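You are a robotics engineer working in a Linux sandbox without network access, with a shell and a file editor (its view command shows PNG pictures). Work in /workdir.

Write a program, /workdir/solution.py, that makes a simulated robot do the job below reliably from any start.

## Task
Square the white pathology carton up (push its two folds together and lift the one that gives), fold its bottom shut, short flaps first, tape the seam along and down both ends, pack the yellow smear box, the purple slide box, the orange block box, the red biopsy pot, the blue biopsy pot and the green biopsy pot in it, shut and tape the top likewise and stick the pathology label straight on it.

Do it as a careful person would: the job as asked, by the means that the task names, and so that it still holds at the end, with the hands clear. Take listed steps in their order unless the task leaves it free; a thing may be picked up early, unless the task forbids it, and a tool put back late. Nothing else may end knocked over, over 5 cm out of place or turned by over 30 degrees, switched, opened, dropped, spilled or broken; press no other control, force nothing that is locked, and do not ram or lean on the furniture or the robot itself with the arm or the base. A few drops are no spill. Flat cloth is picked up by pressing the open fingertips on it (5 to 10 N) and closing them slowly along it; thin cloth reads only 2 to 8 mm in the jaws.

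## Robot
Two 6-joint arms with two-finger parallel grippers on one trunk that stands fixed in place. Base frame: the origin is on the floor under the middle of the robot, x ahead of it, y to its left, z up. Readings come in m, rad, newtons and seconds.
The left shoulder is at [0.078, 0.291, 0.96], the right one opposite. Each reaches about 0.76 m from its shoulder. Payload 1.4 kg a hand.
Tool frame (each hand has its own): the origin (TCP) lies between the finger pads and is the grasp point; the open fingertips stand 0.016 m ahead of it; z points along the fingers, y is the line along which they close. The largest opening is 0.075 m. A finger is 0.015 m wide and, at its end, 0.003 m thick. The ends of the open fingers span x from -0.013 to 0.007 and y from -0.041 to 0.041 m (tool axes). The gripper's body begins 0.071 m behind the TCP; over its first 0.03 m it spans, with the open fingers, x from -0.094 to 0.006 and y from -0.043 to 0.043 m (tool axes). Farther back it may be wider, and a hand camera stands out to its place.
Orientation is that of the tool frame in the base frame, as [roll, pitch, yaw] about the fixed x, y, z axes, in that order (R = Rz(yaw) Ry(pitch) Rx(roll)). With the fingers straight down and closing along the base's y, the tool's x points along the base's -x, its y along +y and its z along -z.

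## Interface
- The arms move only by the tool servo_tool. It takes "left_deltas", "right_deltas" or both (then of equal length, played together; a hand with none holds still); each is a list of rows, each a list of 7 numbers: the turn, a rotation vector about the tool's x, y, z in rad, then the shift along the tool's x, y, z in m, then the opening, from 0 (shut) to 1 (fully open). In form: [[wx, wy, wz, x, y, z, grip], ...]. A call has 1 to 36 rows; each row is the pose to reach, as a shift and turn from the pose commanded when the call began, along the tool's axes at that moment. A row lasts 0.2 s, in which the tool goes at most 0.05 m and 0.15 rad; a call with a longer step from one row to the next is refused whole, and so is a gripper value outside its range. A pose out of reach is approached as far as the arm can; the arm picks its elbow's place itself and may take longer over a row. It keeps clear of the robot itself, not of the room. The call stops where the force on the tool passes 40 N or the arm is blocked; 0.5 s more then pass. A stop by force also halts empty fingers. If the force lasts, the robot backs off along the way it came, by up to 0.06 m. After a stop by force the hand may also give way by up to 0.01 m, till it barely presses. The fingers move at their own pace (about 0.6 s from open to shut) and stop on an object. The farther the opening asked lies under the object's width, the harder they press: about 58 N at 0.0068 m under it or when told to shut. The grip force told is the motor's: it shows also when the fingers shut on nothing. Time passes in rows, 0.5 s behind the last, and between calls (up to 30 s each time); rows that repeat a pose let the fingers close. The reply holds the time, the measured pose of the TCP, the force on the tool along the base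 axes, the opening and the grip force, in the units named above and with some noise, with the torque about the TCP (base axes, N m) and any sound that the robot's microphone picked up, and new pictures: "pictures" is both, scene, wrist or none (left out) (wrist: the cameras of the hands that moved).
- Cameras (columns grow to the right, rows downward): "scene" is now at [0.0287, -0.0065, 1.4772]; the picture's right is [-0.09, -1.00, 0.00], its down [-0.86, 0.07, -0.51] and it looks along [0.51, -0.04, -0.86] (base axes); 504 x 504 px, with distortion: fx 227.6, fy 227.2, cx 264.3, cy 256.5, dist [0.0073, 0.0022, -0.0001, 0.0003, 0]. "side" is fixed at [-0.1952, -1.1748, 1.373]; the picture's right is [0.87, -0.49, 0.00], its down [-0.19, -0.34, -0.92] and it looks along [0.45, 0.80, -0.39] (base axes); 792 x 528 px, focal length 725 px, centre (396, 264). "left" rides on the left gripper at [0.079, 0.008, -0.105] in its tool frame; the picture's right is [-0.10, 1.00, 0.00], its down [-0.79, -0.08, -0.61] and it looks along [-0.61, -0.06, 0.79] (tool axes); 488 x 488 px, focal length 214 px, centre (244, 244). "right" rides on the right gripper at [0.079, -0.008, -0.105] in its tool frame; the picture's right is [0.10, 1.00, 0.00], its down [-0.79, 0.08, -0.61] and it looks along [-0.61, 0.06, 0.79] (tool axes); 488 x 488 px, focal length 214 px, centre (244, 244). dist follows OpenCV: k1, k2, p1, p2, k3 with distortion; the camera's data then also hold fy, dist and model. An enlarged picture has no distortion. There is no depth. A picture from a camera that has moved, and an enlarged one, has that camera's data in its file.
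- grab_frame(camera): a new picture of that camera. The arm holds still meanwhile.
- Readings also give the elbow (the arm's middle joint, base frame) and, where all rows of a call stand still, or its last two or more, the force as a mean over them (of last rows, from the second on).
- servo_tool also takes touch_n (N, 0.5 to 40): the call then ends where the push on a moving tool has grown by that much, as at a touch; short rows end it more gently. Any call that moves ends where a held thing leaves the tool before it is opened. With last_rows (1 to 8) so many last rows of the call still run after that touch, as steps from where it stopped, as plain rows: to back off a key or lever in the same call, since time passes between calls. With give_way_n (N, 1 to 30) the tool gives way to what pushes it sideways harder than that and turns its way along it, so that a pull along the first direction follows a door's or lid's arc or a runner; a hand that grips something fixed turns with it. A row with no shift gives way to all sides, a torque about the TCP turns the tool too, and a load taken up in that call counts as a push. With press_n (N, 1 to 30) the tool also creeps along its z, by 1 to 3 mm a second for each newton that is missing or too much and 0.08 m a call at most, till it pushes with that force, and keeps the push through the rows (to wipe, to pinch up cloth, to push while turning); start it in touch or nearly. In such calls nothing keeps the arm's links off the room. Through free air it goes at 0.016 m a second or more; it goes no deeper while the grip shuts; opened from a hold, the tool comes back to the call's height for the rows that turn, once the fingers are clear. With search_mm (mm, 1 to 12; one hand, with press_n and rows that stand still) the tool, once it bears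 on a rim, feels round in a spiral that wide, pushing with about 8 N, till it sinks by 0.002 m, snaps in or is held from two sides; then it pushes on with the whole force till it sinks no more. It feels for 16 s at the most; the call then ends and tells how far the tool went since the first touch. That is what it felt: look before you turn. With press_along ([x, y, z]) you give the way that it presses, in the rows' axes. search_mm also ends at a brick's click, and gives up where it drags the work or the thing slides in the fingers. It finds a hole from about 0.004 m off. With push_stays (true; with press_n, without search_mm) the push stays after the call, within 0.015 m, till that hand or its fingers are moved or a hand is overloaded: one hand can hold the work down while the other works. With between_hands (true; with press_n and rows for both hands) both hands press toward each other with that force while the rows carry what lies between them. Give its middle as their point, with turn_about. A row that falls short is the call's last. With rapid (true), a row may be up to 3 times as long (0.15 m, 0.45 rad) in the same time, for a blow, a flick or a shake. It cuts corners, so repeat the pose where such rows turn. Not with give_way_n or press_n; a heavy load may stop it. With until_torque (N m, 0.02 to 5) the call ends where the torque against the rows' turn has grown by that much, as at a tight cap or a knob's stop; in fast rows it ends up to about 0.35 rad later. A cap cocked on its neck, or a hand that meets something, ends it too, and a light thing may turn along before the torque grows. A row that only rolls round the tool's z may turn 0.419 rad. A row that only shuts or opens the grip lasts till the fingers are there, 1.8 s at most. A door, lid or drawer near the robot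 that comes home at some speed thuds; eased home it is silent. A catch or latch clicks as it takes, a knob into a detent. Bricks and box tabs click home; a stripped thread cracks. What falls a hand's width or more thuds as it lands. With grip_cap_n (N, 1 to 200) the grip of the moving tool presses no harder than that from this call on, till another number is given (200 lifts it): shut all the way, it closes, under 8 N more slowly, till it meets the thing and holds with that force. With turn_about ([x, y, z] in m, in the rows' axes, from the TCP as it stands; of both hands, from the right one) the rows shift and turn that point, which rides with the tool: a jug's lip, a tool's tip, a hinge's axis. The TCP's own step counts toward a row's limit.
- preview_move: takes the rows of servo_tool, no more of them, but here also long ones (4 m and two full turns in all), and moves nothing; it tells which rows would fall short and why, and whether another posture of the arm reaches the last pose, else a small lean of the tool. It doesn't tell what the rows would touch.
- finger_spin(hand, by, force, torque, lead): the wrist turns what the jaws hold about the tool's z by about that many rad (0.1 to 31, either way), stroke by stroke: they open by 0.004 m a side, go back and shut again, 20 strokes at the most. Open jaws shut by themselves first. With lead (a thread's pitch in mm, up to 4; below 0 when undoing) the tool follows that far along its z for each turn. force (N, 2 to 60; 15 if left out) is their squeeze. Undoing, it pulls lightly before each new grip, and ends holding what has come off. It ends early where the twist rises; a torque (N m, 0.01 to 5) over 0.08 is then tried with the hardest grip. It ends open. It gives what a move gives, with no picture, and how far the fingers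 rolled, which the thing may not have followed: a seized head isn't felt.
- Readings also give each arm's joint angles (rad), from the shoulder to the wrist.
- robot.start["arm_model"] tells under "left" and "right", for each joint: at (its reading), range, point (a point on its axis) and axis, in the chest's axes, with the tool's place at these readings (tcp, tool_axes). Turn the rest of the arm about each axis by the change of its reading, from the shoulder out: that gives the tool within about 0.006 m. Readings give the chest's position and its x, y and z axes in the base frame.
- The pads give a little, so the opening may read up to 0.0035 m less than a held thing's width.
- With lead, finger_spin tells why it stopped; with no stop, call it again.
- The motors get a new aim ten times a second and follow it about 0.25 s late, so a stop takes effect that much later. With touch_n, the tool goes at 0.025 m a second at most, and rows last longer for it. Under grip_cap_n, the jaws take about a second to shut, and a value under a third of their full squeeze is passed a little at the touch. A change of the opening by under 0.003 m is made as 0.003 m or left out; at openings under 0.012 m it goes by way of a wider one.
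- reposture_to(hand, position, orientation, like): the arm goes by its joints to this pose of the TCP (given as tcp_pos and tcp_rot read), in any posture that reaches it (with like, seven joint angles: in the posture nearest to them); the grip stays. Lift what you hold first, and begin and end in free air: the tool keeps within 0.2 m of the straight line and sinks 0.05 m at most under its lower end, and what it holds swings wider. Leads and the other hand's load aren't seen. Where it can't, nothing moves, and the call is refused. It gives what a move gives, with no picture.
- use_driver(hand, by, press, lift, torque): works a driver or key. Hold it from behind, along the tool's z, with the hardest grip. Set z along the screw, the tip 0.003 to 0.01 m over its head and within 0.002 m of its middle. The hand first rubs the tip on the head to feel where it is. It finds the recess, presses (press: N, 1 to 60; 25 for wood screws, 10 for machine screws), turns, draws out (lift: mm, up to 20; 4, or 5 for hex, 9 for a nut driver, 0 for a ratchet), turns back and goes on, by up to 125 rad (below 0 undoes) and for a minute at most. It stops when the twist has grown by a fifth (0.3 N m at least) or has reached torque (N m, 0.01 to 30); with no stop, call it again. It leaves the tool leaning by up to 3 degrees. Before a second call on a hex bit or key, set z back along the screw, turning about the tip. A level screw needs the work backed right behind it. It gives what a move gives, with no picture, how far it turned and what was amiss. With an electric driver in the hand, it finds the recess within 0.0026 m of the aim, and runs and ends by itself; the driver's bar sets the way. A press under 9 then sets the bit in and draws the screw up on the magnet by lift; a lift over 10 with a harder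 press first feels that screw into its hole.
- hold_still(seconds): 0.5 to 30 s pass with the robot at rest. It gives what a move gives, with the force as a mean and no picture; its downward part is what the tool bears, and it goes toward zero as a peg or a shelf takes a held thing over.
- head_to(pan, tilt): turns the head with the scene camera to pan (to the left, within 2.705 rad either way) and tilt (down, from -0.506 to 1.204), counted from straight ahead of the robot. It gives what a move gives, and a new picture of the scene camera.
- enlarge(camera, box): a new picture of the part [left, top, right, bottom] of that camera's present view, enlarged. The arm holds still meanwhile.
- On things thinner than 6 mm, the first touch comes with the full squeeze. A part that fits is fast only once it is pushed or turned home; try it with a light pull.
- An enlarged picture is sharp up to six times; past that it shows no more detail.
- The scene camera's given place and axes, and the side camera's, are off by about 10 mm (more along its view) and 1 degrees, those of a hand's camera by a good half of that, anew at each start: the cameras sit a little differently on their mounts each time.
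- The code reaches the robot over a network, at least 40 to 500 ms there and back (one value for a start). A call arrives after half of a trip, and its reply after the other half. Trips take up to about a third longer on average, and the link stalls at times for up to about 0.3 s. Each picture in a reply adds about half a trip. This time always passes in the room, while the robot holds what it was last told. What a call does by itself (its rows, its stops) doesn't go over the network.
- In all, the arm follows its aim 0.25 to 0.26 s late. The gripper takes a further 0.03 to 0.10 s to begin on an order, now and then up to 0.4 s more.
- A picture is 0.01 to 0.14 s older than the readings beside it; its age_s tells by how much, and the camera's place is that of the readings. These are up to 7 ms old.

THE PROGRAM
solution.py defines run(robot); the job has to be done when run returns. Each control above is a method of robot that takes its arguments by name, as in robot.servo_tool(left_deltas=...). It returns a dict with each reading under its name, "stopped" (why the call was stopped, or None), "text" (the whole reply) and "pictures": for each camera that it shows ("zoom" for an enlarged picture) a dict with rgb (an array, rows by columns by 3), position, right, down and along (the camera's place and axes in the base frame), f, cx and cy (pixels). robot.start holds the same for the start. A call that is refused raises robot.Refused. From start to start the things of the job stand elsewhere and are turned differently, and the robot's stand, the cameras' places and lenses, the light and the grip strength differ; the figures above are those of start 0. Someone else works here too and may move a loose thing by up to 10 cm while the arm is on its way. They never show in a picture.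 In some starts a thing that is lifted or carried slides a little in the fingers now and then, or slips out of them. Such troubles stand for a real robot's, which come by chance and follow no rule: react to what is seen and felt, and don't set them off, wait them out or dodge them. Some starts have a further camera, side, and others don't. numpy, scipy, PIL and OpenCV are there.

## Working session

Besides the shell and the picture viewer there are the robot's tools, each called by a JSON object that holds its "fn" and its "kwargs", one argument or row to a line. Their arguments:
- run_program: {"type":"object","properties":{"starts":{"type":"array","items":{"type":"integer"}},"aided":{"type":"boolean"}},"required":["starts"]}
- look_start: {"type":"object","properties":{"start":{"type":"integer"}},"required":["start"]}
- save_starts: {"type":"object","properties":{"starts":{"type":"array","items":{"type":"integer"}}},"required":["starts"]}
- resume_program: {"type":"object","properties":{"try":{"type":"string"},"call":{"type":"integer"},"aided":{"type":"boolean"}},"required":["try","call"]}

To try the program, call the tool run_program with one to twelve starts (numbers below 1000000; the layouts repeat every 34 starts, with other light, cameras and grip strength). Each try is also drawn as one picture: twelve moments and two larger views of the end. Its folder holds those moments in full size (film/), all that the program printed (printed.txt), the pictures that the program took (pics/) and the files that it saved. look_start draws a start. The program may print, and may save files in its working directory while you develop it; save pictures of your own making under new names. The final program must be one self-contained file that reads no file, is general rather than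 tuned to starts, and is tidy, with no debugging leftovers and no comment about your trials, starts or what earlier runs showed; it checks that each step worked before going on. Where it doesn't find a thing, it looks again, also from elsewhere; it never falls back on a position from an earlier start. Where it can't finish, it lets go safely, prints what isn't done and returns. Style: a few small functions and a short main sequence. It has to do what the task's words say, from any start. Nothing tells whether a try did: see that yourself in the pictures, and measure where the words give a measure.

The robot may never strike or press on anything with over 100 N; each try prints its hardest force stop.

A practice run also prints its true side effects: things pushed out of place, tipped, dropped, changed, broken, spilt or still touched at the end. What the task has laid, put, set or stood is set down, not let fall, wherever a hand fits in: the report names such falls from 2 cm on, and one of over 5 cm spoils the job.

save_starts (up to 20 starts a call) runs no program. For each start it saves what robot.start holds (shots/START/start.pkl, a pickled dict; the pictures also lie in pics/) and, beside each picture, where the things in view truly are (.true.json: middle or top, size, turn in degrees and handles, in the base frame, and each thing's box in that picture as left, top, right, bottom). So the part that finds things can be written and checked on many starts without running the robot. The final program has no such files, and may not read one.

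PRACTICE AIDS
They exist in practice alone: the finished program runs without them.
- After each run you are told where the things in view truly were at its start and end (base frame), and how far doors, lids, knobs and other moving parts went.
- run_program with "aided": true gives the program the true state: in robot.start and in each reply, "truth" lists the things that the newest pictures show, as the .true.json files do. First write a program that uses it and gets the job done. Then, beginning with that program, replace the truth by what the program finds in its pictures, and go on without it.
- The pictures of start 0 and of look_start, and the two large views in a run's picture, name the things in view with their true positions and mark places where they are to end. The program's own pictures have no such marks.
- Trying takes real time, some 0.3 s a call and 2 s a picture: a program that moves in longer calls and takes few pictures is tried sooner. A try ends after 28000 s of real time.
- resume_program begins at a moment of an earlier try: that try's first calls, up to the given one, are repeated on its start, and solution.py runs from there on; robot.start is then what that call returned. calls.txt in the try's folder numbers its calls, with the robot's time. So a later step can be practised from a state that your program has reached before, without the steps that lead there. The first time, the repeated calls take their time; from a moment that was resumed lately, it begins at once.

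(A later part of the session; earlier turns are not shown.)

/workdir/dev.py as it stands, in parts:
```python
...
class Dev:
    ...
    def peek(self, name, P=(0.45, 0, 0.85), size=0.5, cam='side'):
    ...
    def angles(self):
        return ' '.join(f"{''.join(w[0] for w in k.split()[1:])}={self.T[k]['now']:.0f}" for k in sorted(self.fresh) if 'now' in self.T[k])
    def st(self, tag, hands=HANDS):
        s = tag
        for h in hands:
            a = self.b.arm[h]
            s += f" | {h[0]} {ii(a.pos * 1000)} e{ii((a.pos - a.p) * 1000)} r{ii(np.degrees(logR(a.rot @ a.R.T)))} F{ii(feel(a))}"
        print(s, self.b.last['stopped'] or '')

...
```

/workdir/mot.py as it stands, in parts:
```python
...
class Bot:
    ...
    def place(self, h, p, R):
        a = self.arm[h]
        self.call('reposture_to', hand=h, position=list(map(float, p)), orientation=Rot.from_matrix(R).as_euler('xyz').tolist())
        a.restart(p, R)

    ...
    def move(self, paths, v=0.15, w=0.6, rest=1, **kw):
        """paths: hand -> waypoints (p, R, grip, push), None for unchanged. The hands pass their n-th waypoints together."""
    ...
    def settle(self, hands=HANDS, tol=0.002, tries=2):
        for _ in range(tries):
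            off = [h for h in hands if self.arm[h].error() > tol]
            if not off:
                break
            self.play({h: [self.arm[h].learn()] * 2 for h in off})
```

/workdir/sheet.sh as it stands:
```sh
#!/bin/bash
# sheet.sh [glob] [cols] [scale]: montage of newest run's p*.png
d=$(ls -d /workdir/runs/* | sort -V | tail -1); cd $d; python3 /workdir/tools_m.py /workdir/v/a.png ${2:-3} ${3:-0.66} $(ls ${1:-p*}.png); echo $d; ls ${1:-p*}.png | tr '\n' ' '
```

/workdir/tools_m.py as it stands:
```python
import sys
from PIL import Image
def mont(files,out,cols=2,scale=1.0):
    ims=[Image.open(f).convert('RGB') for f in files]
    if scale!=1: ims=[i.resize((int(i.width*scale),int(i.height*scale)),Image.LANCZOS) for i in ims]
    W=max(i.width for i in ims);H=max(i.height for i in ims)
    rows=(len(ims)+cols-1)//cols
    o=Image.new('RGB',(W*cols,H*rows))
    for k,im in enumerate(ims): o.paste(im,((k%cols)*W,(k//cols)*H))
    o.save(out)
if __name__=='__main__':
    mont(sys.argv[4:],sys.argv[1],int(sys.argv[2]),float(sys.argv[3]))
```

View /workdir/v/a.png

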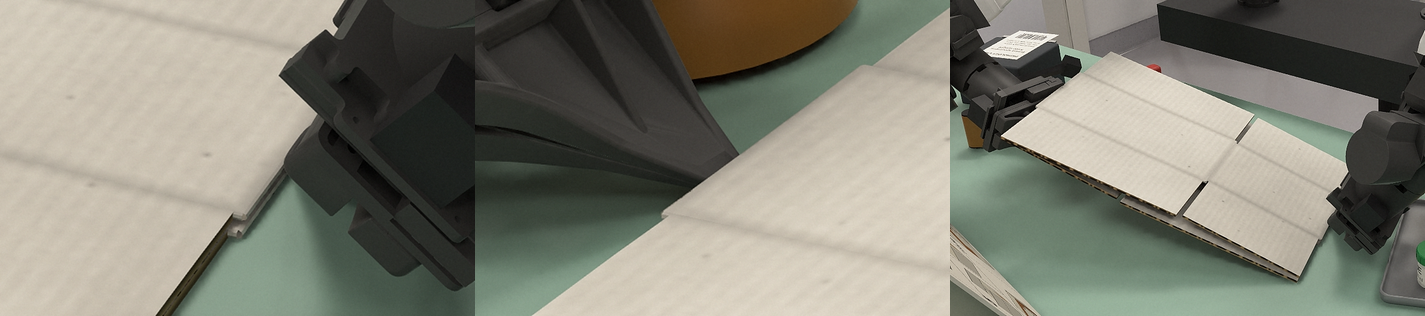

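{"fn": "run_program", "kwargs": {
  "starts": [65,99,133,167,201],
  "aided": true
}}

```text
start 65: the program ran to its end; ended at 33 s after 26 calls; force stops 0; side effects: lab carton is still touched; lab carton right is still touched; lab carton back is still touched; lab carton left is still touched; picture: runs/012_start65/film.png
truly, at the start (base frame, m): white pathology carton middle [0.418, -0.034, 0.742], turned -77.0 degrees; yellow smear box middle [0.347, 0.215, 0.755], turned 24.0 degrees; white pathology carton inside top [0.375, -0.044, 0.818], turned -77.0 degrees; purple slide box middle [0.283, 0.373, 0.759], turned 25.0 degrees; orange block box middle [0.315, 0.294, 0.761], turned 18.0 degrees; red biopsy pot middle [0.371, 0.408, 0.765], turned 22.0 degrees; blue biopsy pot middle [0.403, 0.33, 0.765], turned 22.0 degrees; green biopsy pot middle [0.435, 0.251, 0.765], turned 22.0 degrees; pathology label middle [0.34, -0.571, 0.815], turned -72.0 degrees; white pathology carton left bottom flap middle [0.328, -0.019, 0.748], turned to 0.0 degrees (shut 90.0, open 0.0); white pathology carton front bottom flap middle [0.332, -0.054, 0.742], turned to 0.0 degrees (shut 90.0, open 0.0); white pathology carton left wall middle [0.41, 0.0, 0.748], turned to 2.0 degrees (shut 90.0, open 0.0); white pathology carton back bottom flap middle [0.366, -0.2, 0.751], turned to 0.0 degrees (shut 90.0, open 0.0); specimen tray middle [0.352, 0.309, 0.746], turned 22.0 degrees; white pathology carton right bottom flap middle [0.378, -0.233, 0.744], turned to -0.0 degrees (shut 90.0, open 0.0); white pathology carton left top flap middle [0.493, 0.02, 0.748], turned to 0.0 degrees (shut 90.0, open 0.0)
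truly, at the end (base frame, m): white pathology carton middle [0.43, -0.018, 0.742], turned -67.0 degrees; yellow smear box middle [0.347, 0.215, 0.755], turned 24.0 degrees; white pathology carton inside top [0.389, -0.036, 0.818], turned -67.0 degrees; purple slide box middle [0.283, 0.373, 0.759], turned 25.0 degrees; orange block box middle [0.315, 0.294, 0.761], turned 18.0 degrees; red biopsy pot middle [0.371, 0.408, 0.765], turned 22.0 degrees; blue biopsy pot middle [0.403, 0.33, 0.765], turned 22.0 degrees; green biopsy pot middle [0.435, 0.251, 0.765], turned 22.0 degrees; pathology label middle [0.34, -0.571, 0.815], turned -72.0 degrees; white pathology carton left wall middle [0.412, 0.025, 0.785], turned to 32.2 degrees (shut 90.0, open 0.0); white pathology carton right wall middle [0.499, -0.179, 0.782], turned to 32.2 degrees (shut 90.0, open 0.0); white pathology carton left top flap middle [0.49, 0.059, 0.785], turned to 0.0 degrees (shut 90.0, open 0.0); white pathology carton right top flap middle [0.577, -0.145, 0.782], turned to -0.0 degrees (shut 90.0, open 0.0); white pathology carton back wall middle [0.481, -0.135, 0.825], turned to 147.8 degrees (shut 90.0, open 0.0); white pathology carton left bottom flap middle [0.334, -0.008, 0.785], turned to 0.0 degrees (shut 90.0, open 0.0); white pathology carton right bottom flap middle [0.421, -0.212, 0.782], turned to -0.0 degrees (shut 90.0, open 0.0)
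truly, parts that move: white pathology carton left bottom flap turns from 90 (shut) to 0 (open) degrees: 0 at the start, 0 to 0 on the way, 0 at the end; white pathology carton front bottom flap turns from 90 (shut) to 0 (open) degrees: 0 at the start, 0 to 0 on the way, 0 at the end; white pathology carton left wall turns from 90 (shut) to 0 (open) degrees: 2 at the start, 2 to 32.2 on the way, 32.2 at the end; white pathology carton back bottom flap turns from 90 (shut) to 0 (open) degrees: 0 at the start, 0 to 0 on the way, 0 at the end; white pathology carton right bottom flap turns from 90 (shut) to 0 (open) degrees: -0 at the start, -0 to -0 on the way, -0 at the end; white pathology carton left top flap turns from 90 (shut) to 0 (open) degrees: 0 at the start, 0 to 0 on the way, 0 at the end; white pathology carton back wall turns from 90 (shut) to 0 (open) degrees: 178 at the start, 147.8 to 178 on the way, 147.8 at the end; white pathology carton right top flap turns from 90 (shut) to 0 (open) degrees: -0 at the start, -0 to -0 on the way, -0 at the end
pre | l [389 97 748] e[-1 7 -3] r[1 1 1] F[2 -8 -13] | r [482 -279 754] e[3 11 -2] r[0 -5 -1] F[-2 5 1] 
cfg (55, 55, 0, 0.005) F30 ([-7.9, 16.6, 18.6], [4.8, -16.0, 3.2]) | l [390 94 749] e[0 4 -3] r[1 1 1] F[4 -18 -15] | r [540 -232 821] e[59 47 37] r[14 -18 -6] F[-22 16 -2] 
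bw=148 lbf=0 ltf=0 lw=32 rbf=-0 rtf=-0 rw=32

start 99: the program ran to its end; ended at 32 s after 24 calls; force stops 1, the hardest at 59 N; side effects: lab carton is still touched; lab carton right is still touched; picture: runs/012_start99/film.png
truly, at the start (base frame, m): white pathology carton middle [0.418, -0.034, 0.742], turned -77.0 degrees; yellow smear box middle [0.347, 0.215, 0.755], turned 24.0 degrees; white pathology carton inside top [0.375, -0.044, 0.818], turned -77.0 degrees; purple slide box middle [0.283, 0.373, 0.759], turned 25.0 degrees; orange block box middle [0.315, 0.294, 0.761], turned 18.0 degrees; red biopsy pot middle [0.371, 0.408, 0.765], turned 22.0 degrees; blue biopsy pot middle [0.403, 0.33, 0.765], turned 22.0 degrees; green biopsy pot middle [0.435, 0.251, 0.765], turned 22.0 degrees; pathology label middle [0.34, -0.571, 0.815], turned -72.0 degrees; specimen tray middle [0.352, 0.309, 0.746], turned 22.0 degrees; white pathology carton left bottom flap middle [0.328, -0.019, 0.748], turned to 0.0 degrees (shut 90.0, open 0.0); white pathology carton front bottom flap middle [0.332, -0.054, 0.742], turned to 0.0 degrees (shut 90.0, open 0.0); white pathology carton left wall middle [0.41, 0.0, 0.748], turned to 2.0 degrees (shut 90.0, open 0.0); white pathology carton back bottom flap middle [0.366, -0.2, 0.751], turned to 0.0 degrees (shut 90.0, open 0.0); white pathology carton back wall middle [0.453, -0.18, 0.751], turned to 178.0 degrees (shut 90.0, open 0.0); white pathology carton left top flap middle [0.493, 0.02, 0.748], turned to 0.0 degrees (shut 90.0, open 0.0)
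truly, at the end (base frame, m): white pathology carton middle [0.429, -0.009, 0.779], turned -73.0 degrees; yellow smear box middle [0.347, 0.215, 0.755], turned 24.0 degrees; white pathology carton inside top [0.379, 0.003, 0.851], turned -73.0 degrees; purple slide box middle [0.283, 0.373, 0.759], turned 25.0 degrees; orange block box middle [0.315, 0.294, 0.761], turned 18.0 degrees; red biopsy pot middle [0.371, 0.408, 0.765], turned 22.0 degrees; blue biopsy pot middle [0.403, 0.33, 0.765], turned 22.0 degrees; green biopsy pot middle [0.435, 0.251, 0.765], turned 22.0 degrees; pathology label middle [0.34, -0.571, 0.815], turned -72.0 degrees; white pathology carton right wall middle [0.48, -0.173, 0.848], turned to 4.5 degrees (shut 90.0, open 0.0); white pathology carton back wall middle [0.469, -0.138, 0.845], turned to 175.5 degrees (shut 90.0, open 0.0); white pathology carton left wall middle [0.419, 0.026, 0.776], turned to 4.5 degrees (shut 90.0, open 0.0); white pathology carton right bottom flap middle [0.399, -0.198, 0.848], turned to -0.0 degrees (shut 90.0, open 0.0); white pathology carton right top flap middle [0.561, -0.148, 0.848], turned to -0.0 degrees (shut 90.0, open 0.0); white pathology carton back bottom flap middle [0.384, -0.164, 0.845], turned to 0.0 degrees (shut 90.0, open 0.0); white pathology carton back top flap middle [0.554, -0.112, 0.845], turned to 0.0 degrees (shut 90.0, open 0.0)
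truly, parts that move: white pathology carton left bottom flap turns from 90 (shut) to 0 (open) degrees: 0 at the start, 0 to 0 on the way, 0 at the end; white pathology carton front bottom flap turns from 90 (shut) to 0 (open) degrees: 0 at the start, 0 to 0 on the way, -0 at the end; white pathology carton left wall turns from 90 (shut) to 0 (open) degrees: 2 at the start, 2 to 4.5 on the way, 4.5 at the end; white pathology carton back bottom flap turns from 90 (shut) to 0 (open) degrees: 0 at the start, 0 to 0 on the way, 0 at the end; white pathology carton back wall turns from 90 (shut) to 0 (open) degrees: 178 at the start, 175.5 to 178 on the way, 175.5 at the end; white pathology carton left top flap turns from 90 (shut) to 0 (open) degrees: 0 at the start, 0 to 0 on the way, 0 at the end; white pathology carton back top flap turns from 90 (shut) to 0 (open) degrees: 0 at the start, 0 to 0 on the way, 0 at the end; white pathology carton front top flap turns from 90 (shut) to 0 (open) degrees: 0 at the start, 0 to 0 on the way, 0 at the end
pre | l [386 96 750] e[-5 7 -3] r[1 1 0] F[2 -8 -15] | r [476 -277 752] e[-2 11 -3] r[2 1 0] F[-1 5 2] 
cfg (45, 45, 0, 0.006) F26 ([-8.4, 16.3, 20.8], [1.0, -17.8, 0.3]) | l [392 97 752] e[0 0 0] r[0 0 0] F[0 0 0] | r [481 -195 819] e[0 0 0] r[0 0 0] F[0 0 0] stopped in row 3 (right hand): the force on the tool passed its limit at 59 N (the readings are from after the stop); the commanded pose is now the measured one
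bbf=0 btf=0 bw=176 fbf=-0 lbf=0 ltf=0 lw=4

start 133: the program ran to its end; ended at 34 s after 28 calls; force stops 0; side effects: lab carton is still touched; lab carton right is still touched; picture: runs/012_start133/film.png
truly, at the start (base frame, m): white pathology carton middle [0.418, -0.034, 0.742], turned -77.0 degrees; yellow smear box middle [0.347, 0.215, 0.755], turned 24.0 degrees; white pathology carton inside top [0.375, -0.044, 0.818], turned -77.0 degrees; purple slide box middle [0.283, 0.373, 0.759], turned 25.0 degrees; orange block box middle [0.315, 0.294, 0.761], turned 18.0 degrees; red biopsy pot middle [0.371, 0.408, 0.765], turned 22.0 degrees; blue biopsy pot middle [0.403, 0.33, 0.765], turned 22.0 degrees; green biopsy pot middle [0.435, 0.251, 0.765], turned 22.0 degrees; pathology label middle [0.34, -0.571, 0.815], turned -72.0 degrees; white pathology carton left bottom flap middle [0.328, -0.019, 0.748], turned to 0.0 degrees (shut 90.0, open 0.0); white pathology carton front bottom flap middle [0.332, -0.054, 0.742], turned to 0.0 degrees (shut 90.0, open 0.0); white pathology carton left wall middle [0.41, 0.0, 0.748], turned to 2.0 degrees (shut 90.0, open 0.0); specimen tray middle [0.352, 0.309, 0.746], turned 22.0 degrees; white pathology carton back bottom flap middle [0.366, -0.2, 0.751], turned to 0.0 degrees (shut 90.0, open 0.0); white pathology carton left top flap middle [0.493, 0.02, 0.748], turned to 0.0 degrees (shut 90.0, open 0.0); white pathology carton back wall middle [0.453, -0.18, 0.751], turned to 178.0 degrees (shut 90.0, open 0.0)
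truly, at the end (base frame, m): white pathology carton middle [0.417, -0.019, 0.755], turned -76.0 degrees; yellow smear box middle [0.347, 0.215, 0.755], turned 24.0 degrees; white pathology carton inside top [0.371, -0.022, 0.831], turned -76.0 degrees; purple slide box middle [0.283, 0.373, 0.759], turned 25.0 degrees; orange block box middle [0.315, 0.294, 0.761], turned 18.0 degrees; red biopsy pot middle [0.371, 0.408, 0.765], turned 22.0 degrees; blue biopsy pot middle [0.403, 0.33, 0.765], turned 22.0 degrees; green biopsy pot middle [0.435, 0.251, 0.765], turned 22.0 degrees; pathology label middle [0.34, -0.571, 0.815], turned -72.0 degrees; white pathology carton right wall middle [0.462, -0.197, 0.778], turned to 2.0 degrees (shut 90.0, open 0.0); white pathology carton left wall middle [0.408, 0.015, 0.757], turned to 2.0 degrees (shut 90.0, open 0.0); white pathology carton left top flap middle [0.49, 0.036, 0.758], turned to 0.0 degrees (shut 90.0, open 0.0); white pathology carton right bottom flap middle [0.38, -0.218, 0.778], turned to -0.0 degrees (shut 90.0, open 0.0); white pathology carton back wall middle [0.453, -0.163, 0.781], turned to 178.0 degrees (shut 90.0, open 0.0); white pathology carton left bottom flap middle [0.326, -0.006, 0.757], turned to 0.0 degrees (shut 90.0, open 0.0); red tape gun middle [0.381, -0.381, 0.769], turned -8.0 degrees
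truly, parts that move: white pathology carton left bottom flap turns from 90 (shut) to 0 (open) degrees: 0 at the start, 0 to 0 on the way, 0 at the end; white pathology carton front bottom flap turns from 90 (shut) to 0 (open) degrees: 0 at the start, 0 to 0 on the way, 0 at the end; white pathology carton left wall turns from 90 (shut) to 0 (open) degrees: 2 at the start, 2 to 2 on the way, 2 at the end; white pathology carton back bottom flap turns from 90 (shut) to 0 (open) degrees: 0 at the start, 0 to 0 on the way, 0 at the end; white pathology carton left top flap turns from 90 (shut) to 0 (open) degrees: 0 at the start, 0 to 0 on the way, 0 at the end; white pathology carton back wall turns from 90 (shut) to 0 (open) degrees: 178 at the start, 178 to 178 on the way, 178 at the end; white pathology carton back top flap turns from 90 (shut) to 0 (open) degrees: 0 at the start, 0 to 0 on the way, 0 at the end; white pathology carton front top flap turns from 90 (shut) to 0 (open) degrees: 0 at the start, 0 to 0 on the way, 0 at the end
pre | l [390 93 752] e[-1 7 -3] r[1 1 0] F[1 -7 -14] | r [474 -275 755] e[-2 7 0] r[1 1 0] F[-1 6 0] 
cfg (35, 15, 0, 0.002) F34 ([-13.9, 21.3, 20.0], [5.5, -28.5, -0.2]) | l [391 93 754] e[0 0 0] r[0 0 0] F[0 0 0] | r [478 -271 798] e[0 0 0] r[0 0 0] F[0 0 0] stopped in row 3 (right hand): the arm was blocked (hand on something outside); the commanded pose is now the measured one
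bbf=0 bw=178 ftf=0 lbf=0 ltf=0 lw=2

start 167: the program ran to its end; ended at 39 s after 25 calls; force stops 0; side effects: lab carton is still touched; lab carton right is still touched; lab carton left is still touched; picture: runs/012_start167/film.png
truly, at the start (base frame, m): white pathology carton middle [0.418, -0.034, 0.742], turned -77.0 degrees; yellow smear box middle [0.347, 0.215, 0.755], turned 24.0 degrees; white pathology carton inside top [0.375, -0.044, 0.818], turned -77.0 degrees; purple slide box middle [0.283, 0.373, 0.759], turned 25.0 degrees; orange block box middle [0.315, 0.294, 0.761], turned 18.0 degrees; red biopsy pot middle [0.371, 0.408, 0.765], turned 22.0 degrees; blue biopsy pot middle [0.403, 0.33, 0.765], turned 22.0 degrees; green biopsy pot middle [0.435, 0.251, 0.765], turned 22.0 degrees; pathology label middle [0.34, -0.571, 0.815], turned -72.0 degrees; white pathology carton left bottom flap middle [0.328, -0.019, 0.748], turned to 0.0 degrees (shut 90.0, open 0.0); white pathology carton front bottom flap middle [0.332, -0.054, 0.742], turned to 0.0 degrees (shut 90.0, open 0.0); white pathology carton left wall middle [0.41, 0.0, 0.748], turned to 2.0 degrees (shut 90.0, open 0.0); specimen tray middle [0.352, 0.309, 0.746], turned 22.0 degrees; white pathology carton back bottom flap middle [0.366, -0.2, 0.751], turned to 0.0 degrees (shut 90.0, open 0.0); white pathology carton left top flap middle [0.493, 0.02, 0.748], turned to 0.0 degrees (shut 90.0, open 0.0); white pathology carton back wall middle [0.453, -0.18, 0.751], turned to 178.0 degrees (shut 90.0, open 0.0)
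truly, at the end (base frame, m): white pathology carton middle [0.417, -0.02, 0.744], turned -76.0 degrees; yellow smear box middle [0.347, 0.215, 0.755], turned 24.0 degrees; white pathology carton inside top [0.373, -0.03, 0.821], turned -76.0 degrees; purple slide box middle [0.283, 0.373, 0.759], turned 25.0 degrees; orange block box middle [0.315, 0.294, 0.761], turned 18.0 degrees; red biopsy pot middle [0.371, 0.408, 0.765], turned 22.0 degrees; blue biopsy pot middle [0.403, 0.33, 0.765], turned 22.0 degrees; green biopsy pot middle [0.435, 0.251, 0.765], turned 22.0 degrees; pathology label middle [0.34, -0.571, 0.815], turned -72.0 degrees; white pathology carton left wall middle [0.406, 0.022, 0.778], turned to 24.8 degrees (shut 90.0, open 0.0); white pathology carton right wall middle [0.461, -0.193, 0.779], turned to 24.8 degrees (shut 90.0, open 0.0); white pathology carton left top flap middle [0.488, 0.043, 0.778], turned to -0.0 degrees (shut 90.0, open 0.0); white pathology carton back wall middle [0.45, -0.151, 0.813], turned to 155.2 degrees (shut 90.0, open 0.0); white pathology carton left bottom flap middle [0.324, 0.001, 0.778], turned to -0.0 degrees (shut 90.0, open 0.0); white pathology carton right bottom flap middle [0.378, -0.214, 0.779], turned to -0.0 degrees (shut 90.0, open 0.0); white pathology carton right top flap middle [0.543, -0.172, 0.779], turned to -0.0 degrees (shut 90.0, open 0.0)
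truly, parts that move: white pathology carton left bottom flap turns from 90 (shut) to 0 (open) degrees: 0 at the start, 0 to 0 on the way, -0 at the end; white pathology carton front bottom flap turns from 90 (shut) to 0 (open) degrees: 0 at the start, 0 to 0 on the way, 0 at the end; white pathology carton left wall turns from 90 (shut) to 0 (open) degrees: 2 at the start, 2 to 27.2 on the way, 24.8 at the end; white pathology carton back bottom flap turns from 90 (shut) to 0 (open) degrees: 0 at the start, 0 to 0 on the way, -0 at the end; white pathology carton left top flap turns from 90 (shut) to 0 (open) degrees: 0 at the start, 0 to 0 on the way, -0 at the end; white pathology carton back wall turns from 90 (shut) to 0 (open) degrees: 178 at the start, 152.8 to 178 on the way, 155.2 at the end; white pathology carton back top flap turns from 90 (shut) to 0 (open) degrees: 0 at the start, 0 to 0 on the way, -0 at the end; white pathology carton front top flap turns from 90 (shut) to 0 (open) degrees: -0 at the start, -0 to -0 on the way, -0 at the end
pre | l [387 90 754] e[-4 7 -2] r[1 1 0] F[1 -6 -14] | r [475 -272 757] e[0 5 -1] r[0 0 0] F[-2 7 0] 
cfg (25, 0, 0, 0) F36 ([-8.5, 21.3, 17.5], [4.5, -27.6, 4.0]) | l [388 89 756] e[0 0 0] r[0 0 0] F[0 0 0] | r [476 -256 821] e[0 0 0] r[0 0 0] F[0 0 0] stopped in row 3 (right hand): the arm was blocked (hand on something outside); the commanded pose is now the measured one
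bbf=-0 bw=155 lbf=-0 ltf=-0 lw=25 rbf=-0 rtf=-0

start 201: the program ran to its end; ended at 35 s after 24 calls; force stops 0; side effects: lab carton right is still touched; lab carton left is still touched; picture: runs/012_start201/film.png
truly, at the start (base frame, m): white pathology carton middle [0.418, -0.034, 0.742], turned -77.0 degrees; yellow smear box middle [0.347, 0.215, 0.755], turned 24.0 degrees; white pathology carton inside top [0.375, -0.044, 0.818], turned -77.0 degrees; purple slide box middle [0.283, 0.373, 0.759], turned 25.0 degrees; orange block box middle [0.315, 0.294, 0.761], turned 18.0 degrees; red biopsy pot middle [0.371, 0.408, 0.765], turned 22.0 degrees; blue biopsy pot middle [0.403, 0.33, 0.765], turned 22.0 degrees; green biopsy pot middle [0.435, 0.251, 0.765], turned 22.0 degrees; pathology label middle [0.34, -0.571, 0.815], turned -72.0 degrees; white pathology carton left bottom flap middle [0.328, -0.019, 0.748], turned to 0.0 degrees (shut 90.0, open 0.0); white pathology carton front bottom flap middle [0.332, -0.054, 0.742], turned to 0.0 degrees (shut 90.0, open 0.0); specimen tray middle [0.352, 0.309, 0.746], turned 22.0 degrees; white pathology carton left wall middle [0.41, 0.0, 0.748], turned to 2.0 degrees (shut 90.0, open 0.0); white pathology carton back bottom flap middle [0.366, -0.2, 0.751], turned to 0.0 degrees (shut 90.0, open 0.0); white pathology carton left top flap middle [0.493, 0.02, 0.748], turned to 0.0 degrees (shut 90.0, open 0.0); white pathology carton back wall middle [0.453, -0.18, 0.751], turned to 178.0 degrees (shut 90.0, open 0.0)
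truly, at the end (base frame, m): white pathology carton middle [0.417, -0.019, 0.754], turned -76.0 degrees; yellow smear box middle [0.347, 0.215, 0.755], turned 24.0 degrees; white pathology carton inside top [0.372, -0.022, 0.83], turned -76.0 degrees; purple slide box middle [0.283, 0.373, 0.759], turned 25.0 degrees; orange block box middle [0.315, 0.294, 0.761], turned 18.0 degrees; red biopsy pot middle [0.371, 0.408, 0.765], turned 22.0 degrees; blue biopsy pot middle [0.403, 0.33, 0.765], turned 22.0 degrees; green biopsy pot middle [0.435, 0.251, 0.765], turned 22.0 degrees; pathology label middle [0.34, -0.571, 0.815], turned -72.0 degrees; white pathology carton left wall middle [0.408, 0.016, 0.756], turned to 2.0 degrees (shut 90.0, open 0.0); white pathology carton right wall middle [0.462, -0.197, 0.776], turned to 2.0 degrees (shut 90.0, open 0.0); white pathology carton left top flap middle [0.491, 0.037, 0.756], turned to 0.0 degrees (shut 90.0, open 0.0); white pathology carton left bottom flap middle [0.326, -0.005, 0.756], turned to 0.0 degrees (shut 90.0, open 0.0); white pathology carton back wall middle [0.453, -0.162, 0.779], turned to 178.0 degrees (shut 90.0, open 0.0); white pathology carton right bottom flap middle [0.379, -0.218, 0.776], turned to -0.0 degrees (shut 90.0, open 0.0); red tape gun middle [0.381, -0.381, 0.769], turned -8.0 degrees
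truly, parts that move: white pathology carton left bottom flap turns from 90 (shut) to 0 (open) degrees: 0 at the start, 0 to 0 on the way, 0 at the end; white pathology carton front bottom flap turns from 90 (shut) to 0 (open) degrees: 0 at the start, 0 to 0 on the way, 0 at the end; white pathology carton left wall turns from 90 (shut) to 0 (open) degrees: 2 at the start, 2 to 2 on the way, 2 at the end; white pathology carton back bottom flap turns from 90 (shut) to 0 (open) degrees: 0 at the start, 0 to 0 on the way, 0 at the end; white pathology carton left top flap turns from 90 (shut) to 0 (open) degrees: 0 at the start, 0 to 0 on the way, 0 at the end; white pathology carton back wall turns from 90 (shut) to 0 (open) degrees: 178 at the start, 178 to 178 on the way, 178 at the end; white pathology carton back top flap turns from 90 (shut) to 0 (open) degrees: 0 at the start, 0 to 0 on the way, 0 at the end; white pathology carton front top flap turns from 90 (shut) to 0 (open) degrees: 0 at the start, 0 to 0 on the way, 0 at the end
pre | l [389 88 755] e[-3 7 -2] r[1 1 0] F[1 -5 -13] | r [475 -273 756] e[-1 8 -2] r[1 0 0] F[-2 6 2] 
cfg (15, 15, 0, 0) F34 ([-9.0, 20.0, 16.6], [7.2, -28.5, -1.0]) | l [390 88 757] e[0 0 0] r[0 0 0] F[0 0 0] | r [480 -270 795] e[0 0 0] r[0 0 0] F[0 0 0] stopped in row 3 (right hand): the arm was blocked (hand on something outside); the commanded pose is now the measured one
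bw=178 fbf=0 ftf=0 lbf=0 ltf=0 lw=2
```

```bash
cd /workdir
cat > solution.py <<'E'
import sys
sys.path.insert(0,'/workdir')
from dev import *
def run(robot):
    b=Bot(robot); d=Dev(b); L,Rr=b.arm['left'],b.arm['right']
    tl,tr,hl,hr=16,16,0.003,0.009
    b.place('right',[0.35,-0.3,1.0],Ry(-15)@DOWN); b.place('left',[0.35,0.3,1.0],Ry(-15)@DOWN)
    t=d.T['C inside']; yaw=t['yaw']; M=Rz(yaw); X,Y,Z=M.T
    c=np.array(t['top']); c[2]=0.74; c+=0.045*Y
    RL=Rz(yaw+90)@Rx(-tl)@DOWN; RR=Rz(yaw+90)@Rx(tr)@DOWN
    pl=c-0.120*X-RL@[-0.003,0.0375,0.016]; pr=c+0.268*X-RR@[-0.003,-0.0375,0.016]
    b.move({'left':[(pl+0.12*Z,RL,1),(pl+0.02*Z,)],'right':[(pr+0.12*Z,RR,1),(pr+0.02*Z,)]})
    b.settle()
    b.move({'left':[(pl,),(None,None,None,-3*Z)],'right':[(pr,),(None,None,None,-3*Z)]},v=0.03); d.st('down')
    pl[2]=L.pos[2]+hl-0.001; pr[2]=Rr.pos[2]+hr-0.001
    b.move({'left':[(pl+0.002*X,None,None,0*Z)],'right':[(pr,None,None,0*Z)]},v=0.03); b.settle(tol=0.0007,tries=3); d.st('hover')
    for k in range(1,4):
        b.move({'left':[(pl+0.002*X+0.002*k*X,)],'right':[(pr-0.006*k*X,)]},v=0.02);d.st('in')
    b.move({'left':[(None,None,None,4*X)],'right':[(None,None,None,-4*X)]},v=0.03); d.st('pre')
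    d.peek('l',c-0.11*X,0.15); d.peek('r',c+0.26*X,0.15)
    pr=Rr.pos.copy()
    for F in range(8,33,4):
        up=min(0.025,(F-4)*0.003)
        b.move({'left':[(None,None,None,F*X+(F*up/0.37-1.5)*Z)],'right':[(pr+up*Z,None,None,-F*X-F*up/0.37*Z)]},v=0.03)
        d.st(f'F{F}')
        if F>12:
            d.peek('a',c+0.07*X+0.05*Z,0.6); print(d.angles())
            if d.T['C left wall']['now']>5: break
        if b.last['stopped']: break
E
```

```text
(no output)
```

{"fn": "run_program", "kwargs": {
  "starts": [31],
  "aided": true
}}

```text
start 31: the program ran to its end; ended at 31 s after 22 calls; force stops 0; side effects: lab carton is still touched; lab carton right is still touched; lab carton left is still touched; picture: runs/013_start31/film.png
truly, at the start (base frame, m): white pathology carton middle [0.418, -0.034, 0.742], turned -77.0 degrees; yellow smear box middle [0.347, 0.215, 0.755], turned 24.0 degrees; white pathology carton inside top [0.375, -0.044, 0.818], turned -77.0 degrees; purple slide box middle [0.283, 0.373, 0.759], turned 25.0 degrees; orange block box middle [0.315, 0.294, 0.761], turned 18.0 degrees; red biopsy pot middle [0.371, 0.408, 0.765], turned 22.0 degrees; blue biopsy pot middle [0.403, 0.33, 0.765], turned 22.0 degrees; green biopsy pot middle [0.435, 0.251, 0.765], turned 22.0 degrees; pathology label middle [0.34, -0.571, 0.815], turned -72.0 degrees; specimen tray middle [0.352, 0.309, 0.746], turned 22.0 degrees; white pathology carton left bottom flap middle [0.328, -0.019, 0.748], turned to 0.0 degrees (shut 90.0, open 0.0); white pathology carton front bottom flap middle [0.332, -0.054, 0.742], turned to 0.0 degrees (shut 90.0, open 0.0); white pathology carton left wall middle [0.41, 0.0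, 0.748], turned to 2.0 degrees (shut 90.0, open 0.0); white pathology carton back bottom flap middle [0.366, -0.2, 0.751], turned to 0.0 degrees (shut 90.0, open 0.0); white pathology carton back wall middle [0.453, -0.18, 0.751], turned to 178.0 degrees (shut 90.0, open 0.0); white pathology carton left top flap middle [0.493, 0.02, 0.748], turned to 0.0 degrees (shut 90.0, open 0.0)
truly, at the end (base frame, m): white pathology carton middle [0.418, -0.027, 0.742], turned -77.0 degrees; yellow smear box middle [0.347, 0.215, 0.755], turned 24.0 degrees; white pathology carton inside top [0.374, -0.037, 0.819], turned -77.0 degrees; purple slide box middle [0.283, 0.373, 0.759], turned 25.0 degrees; orange block box middle [0.315, 0.294, 0.761], turned 18.0 degrees; red biopsy pot middle [0.371, 0.408, 0.765], turned 22.0 degrees; blue biopsy pot middle [0.403, 0.33, 0.765], turned 22.0 degrees; green biopsy pot middle [0.435, 0.251, 0.765], turned 22.0 degrees; pathology label middle [0.34, -0.571, 0.815], turned -72.0 degrees; white pathology carton left wall middle [0.409, 0.009, 0.76], turned to 11.0 degrees (shut 90.0, open 0.0); white pathology carton right wall middle [0.46, -0.206, 0.756], turned to 11.0 degrees (shut 90.0, open 0.0); white pathology carton back wall middle [0.452, -0.17, 0.774], turned to 169.1 degrees (shut 90.0, open 0.0); white pathology carton left top flap middle [0.492, 0.029, 0.76], turned to 0.0 degrees (shut 90.0, open 0.0); white pathology carton left bottom flap middle [0.327, -0.01, 0.76], turned to 0.0 degrees (shut 90.0, open 0.0); white pathology carton right bottom flap middle [0.378, -0.225, 0.756], turned to -0.0 degrees (shut 90.0, open 0.0); white pathology carton right top flap middle [0.543, -0.186, 0.756], turned to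 -0.0 degrees (shut 90.0, open 0.0)
truly, parts that move: white pathology carton left bottom flap turns from 90 (shut) to 0 (open) degrees: 0 at the start, 0 to 0 on the way, 0 at the end; white pathology carton front bottom flap turns from 90 (shut) to 0 (open) degrees: 0 at the start, 0 to 0 on the way, 0 at the end; white pathology carton left wall turns from 90 (shut) to 0 (open) degrees: 2 at the start, 2 to 11 on the way, 11 at the end; white pathology carton back bottom flap turns from 90 (shut) to 0 (open) degrees: 0 at the start, 0 to 0 on the way, 0 at the end; white pathology carton back wall turns from 90 (shut) to 0 (open) degrees: 178 at the start, 169 to 178 on the way, 169.1 at the end; white pathology carton left top flap turns from 90 (shut) to 0 (open) degrees: 0 at the start, 0 to 0 on the way, 0 at the end; white pathology carton right top flap turns from 90 (shut) to 0 (open) degrees: -0 at the start, -0 to -0 on the way, -0 at the end; white pathology carton back top flap turns from 90 (shut) to 0 (open) degrees: 0 at the start, 0 to 0 on the way, 0 at the end
down | l [396 52 766] e[0 1 0] r[1 0 0] F[0 0 -3] | r [471 -265 765] e[2 -1 -1] r[0 0 0] F[0 0 -3] 
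hover | l [397 50 768] e[0 0 0] r[0 0 0] F[0 0 0] | r [467 -264 773] e[-2 0 0] r[0 0 0] F[0 0 0] 
in | l [396 49 768] e[0 2 0] r[0 0 0] F[0 0 0] | r [467 -261 772] e[-1 -2 -1] r[0 0 0] F[0 0 0] 
in | l [399 47 768] e[1 2 0] r[0 0 0] F[0 -1 -1] | r [467 -254 773] e[1 -1 -1] r[0 0 0] F[0 0 0] 
in | l [400 46 769] e[2 2 1] r[0 0 0] F[0 -1 -1] | r [467 -249 774] e[2 -1 1] r[0 0 0] F[0 0 -1] 
pre | l [400 43 770] e[3 -1 1] r[0 0 0] F[1 -4 -1] | r [466 -247 773] e[0 1 0] r[0 0 0] F[-1 4 0] 
F8 | l [401 42 769] e[3 -1 1] r[0 -1 0] F[1 -8 -1] | r [465 -244 784] e[0 2 -1] r[1 0 0] F[-2 7 0] 
F12 | l [402 41 769] e[4 -2 1] r[0 -1 0] F[2 -11 0] | r [464 -243 794] e[-1 4 -4] r[1 0 0] F[-3 11 1] 
F16 | l [402 40 770] e[4 -3 2] r[-1 -1 0] F[3 -15 0] | r [464 -241 796] e[-1 6 -3] r[1 0 0] F[-4 14 0] 
bbf=0 bw=178 ftf=0 lbf=0 ltf=0 lw=2 rtf=-0
F20 | l [403 39 771] e[5 -4 3] r[-1 -1 0] F[4 -19 0] | r [464 -239 798] e[-1 8 -1] r[1 0 0] F[-5 18 0] 
bbf=0 bw=169 ftf=0 lbf=0 ltf=0 lw=11 rtf=-0
```

```bash
cd /workdir; ./sheet.sh "p*" 3 0.6
```

```text
/workdir/runs/013_start31
p00_l.png p01_r.png p02_a.png p03_a.png 
```

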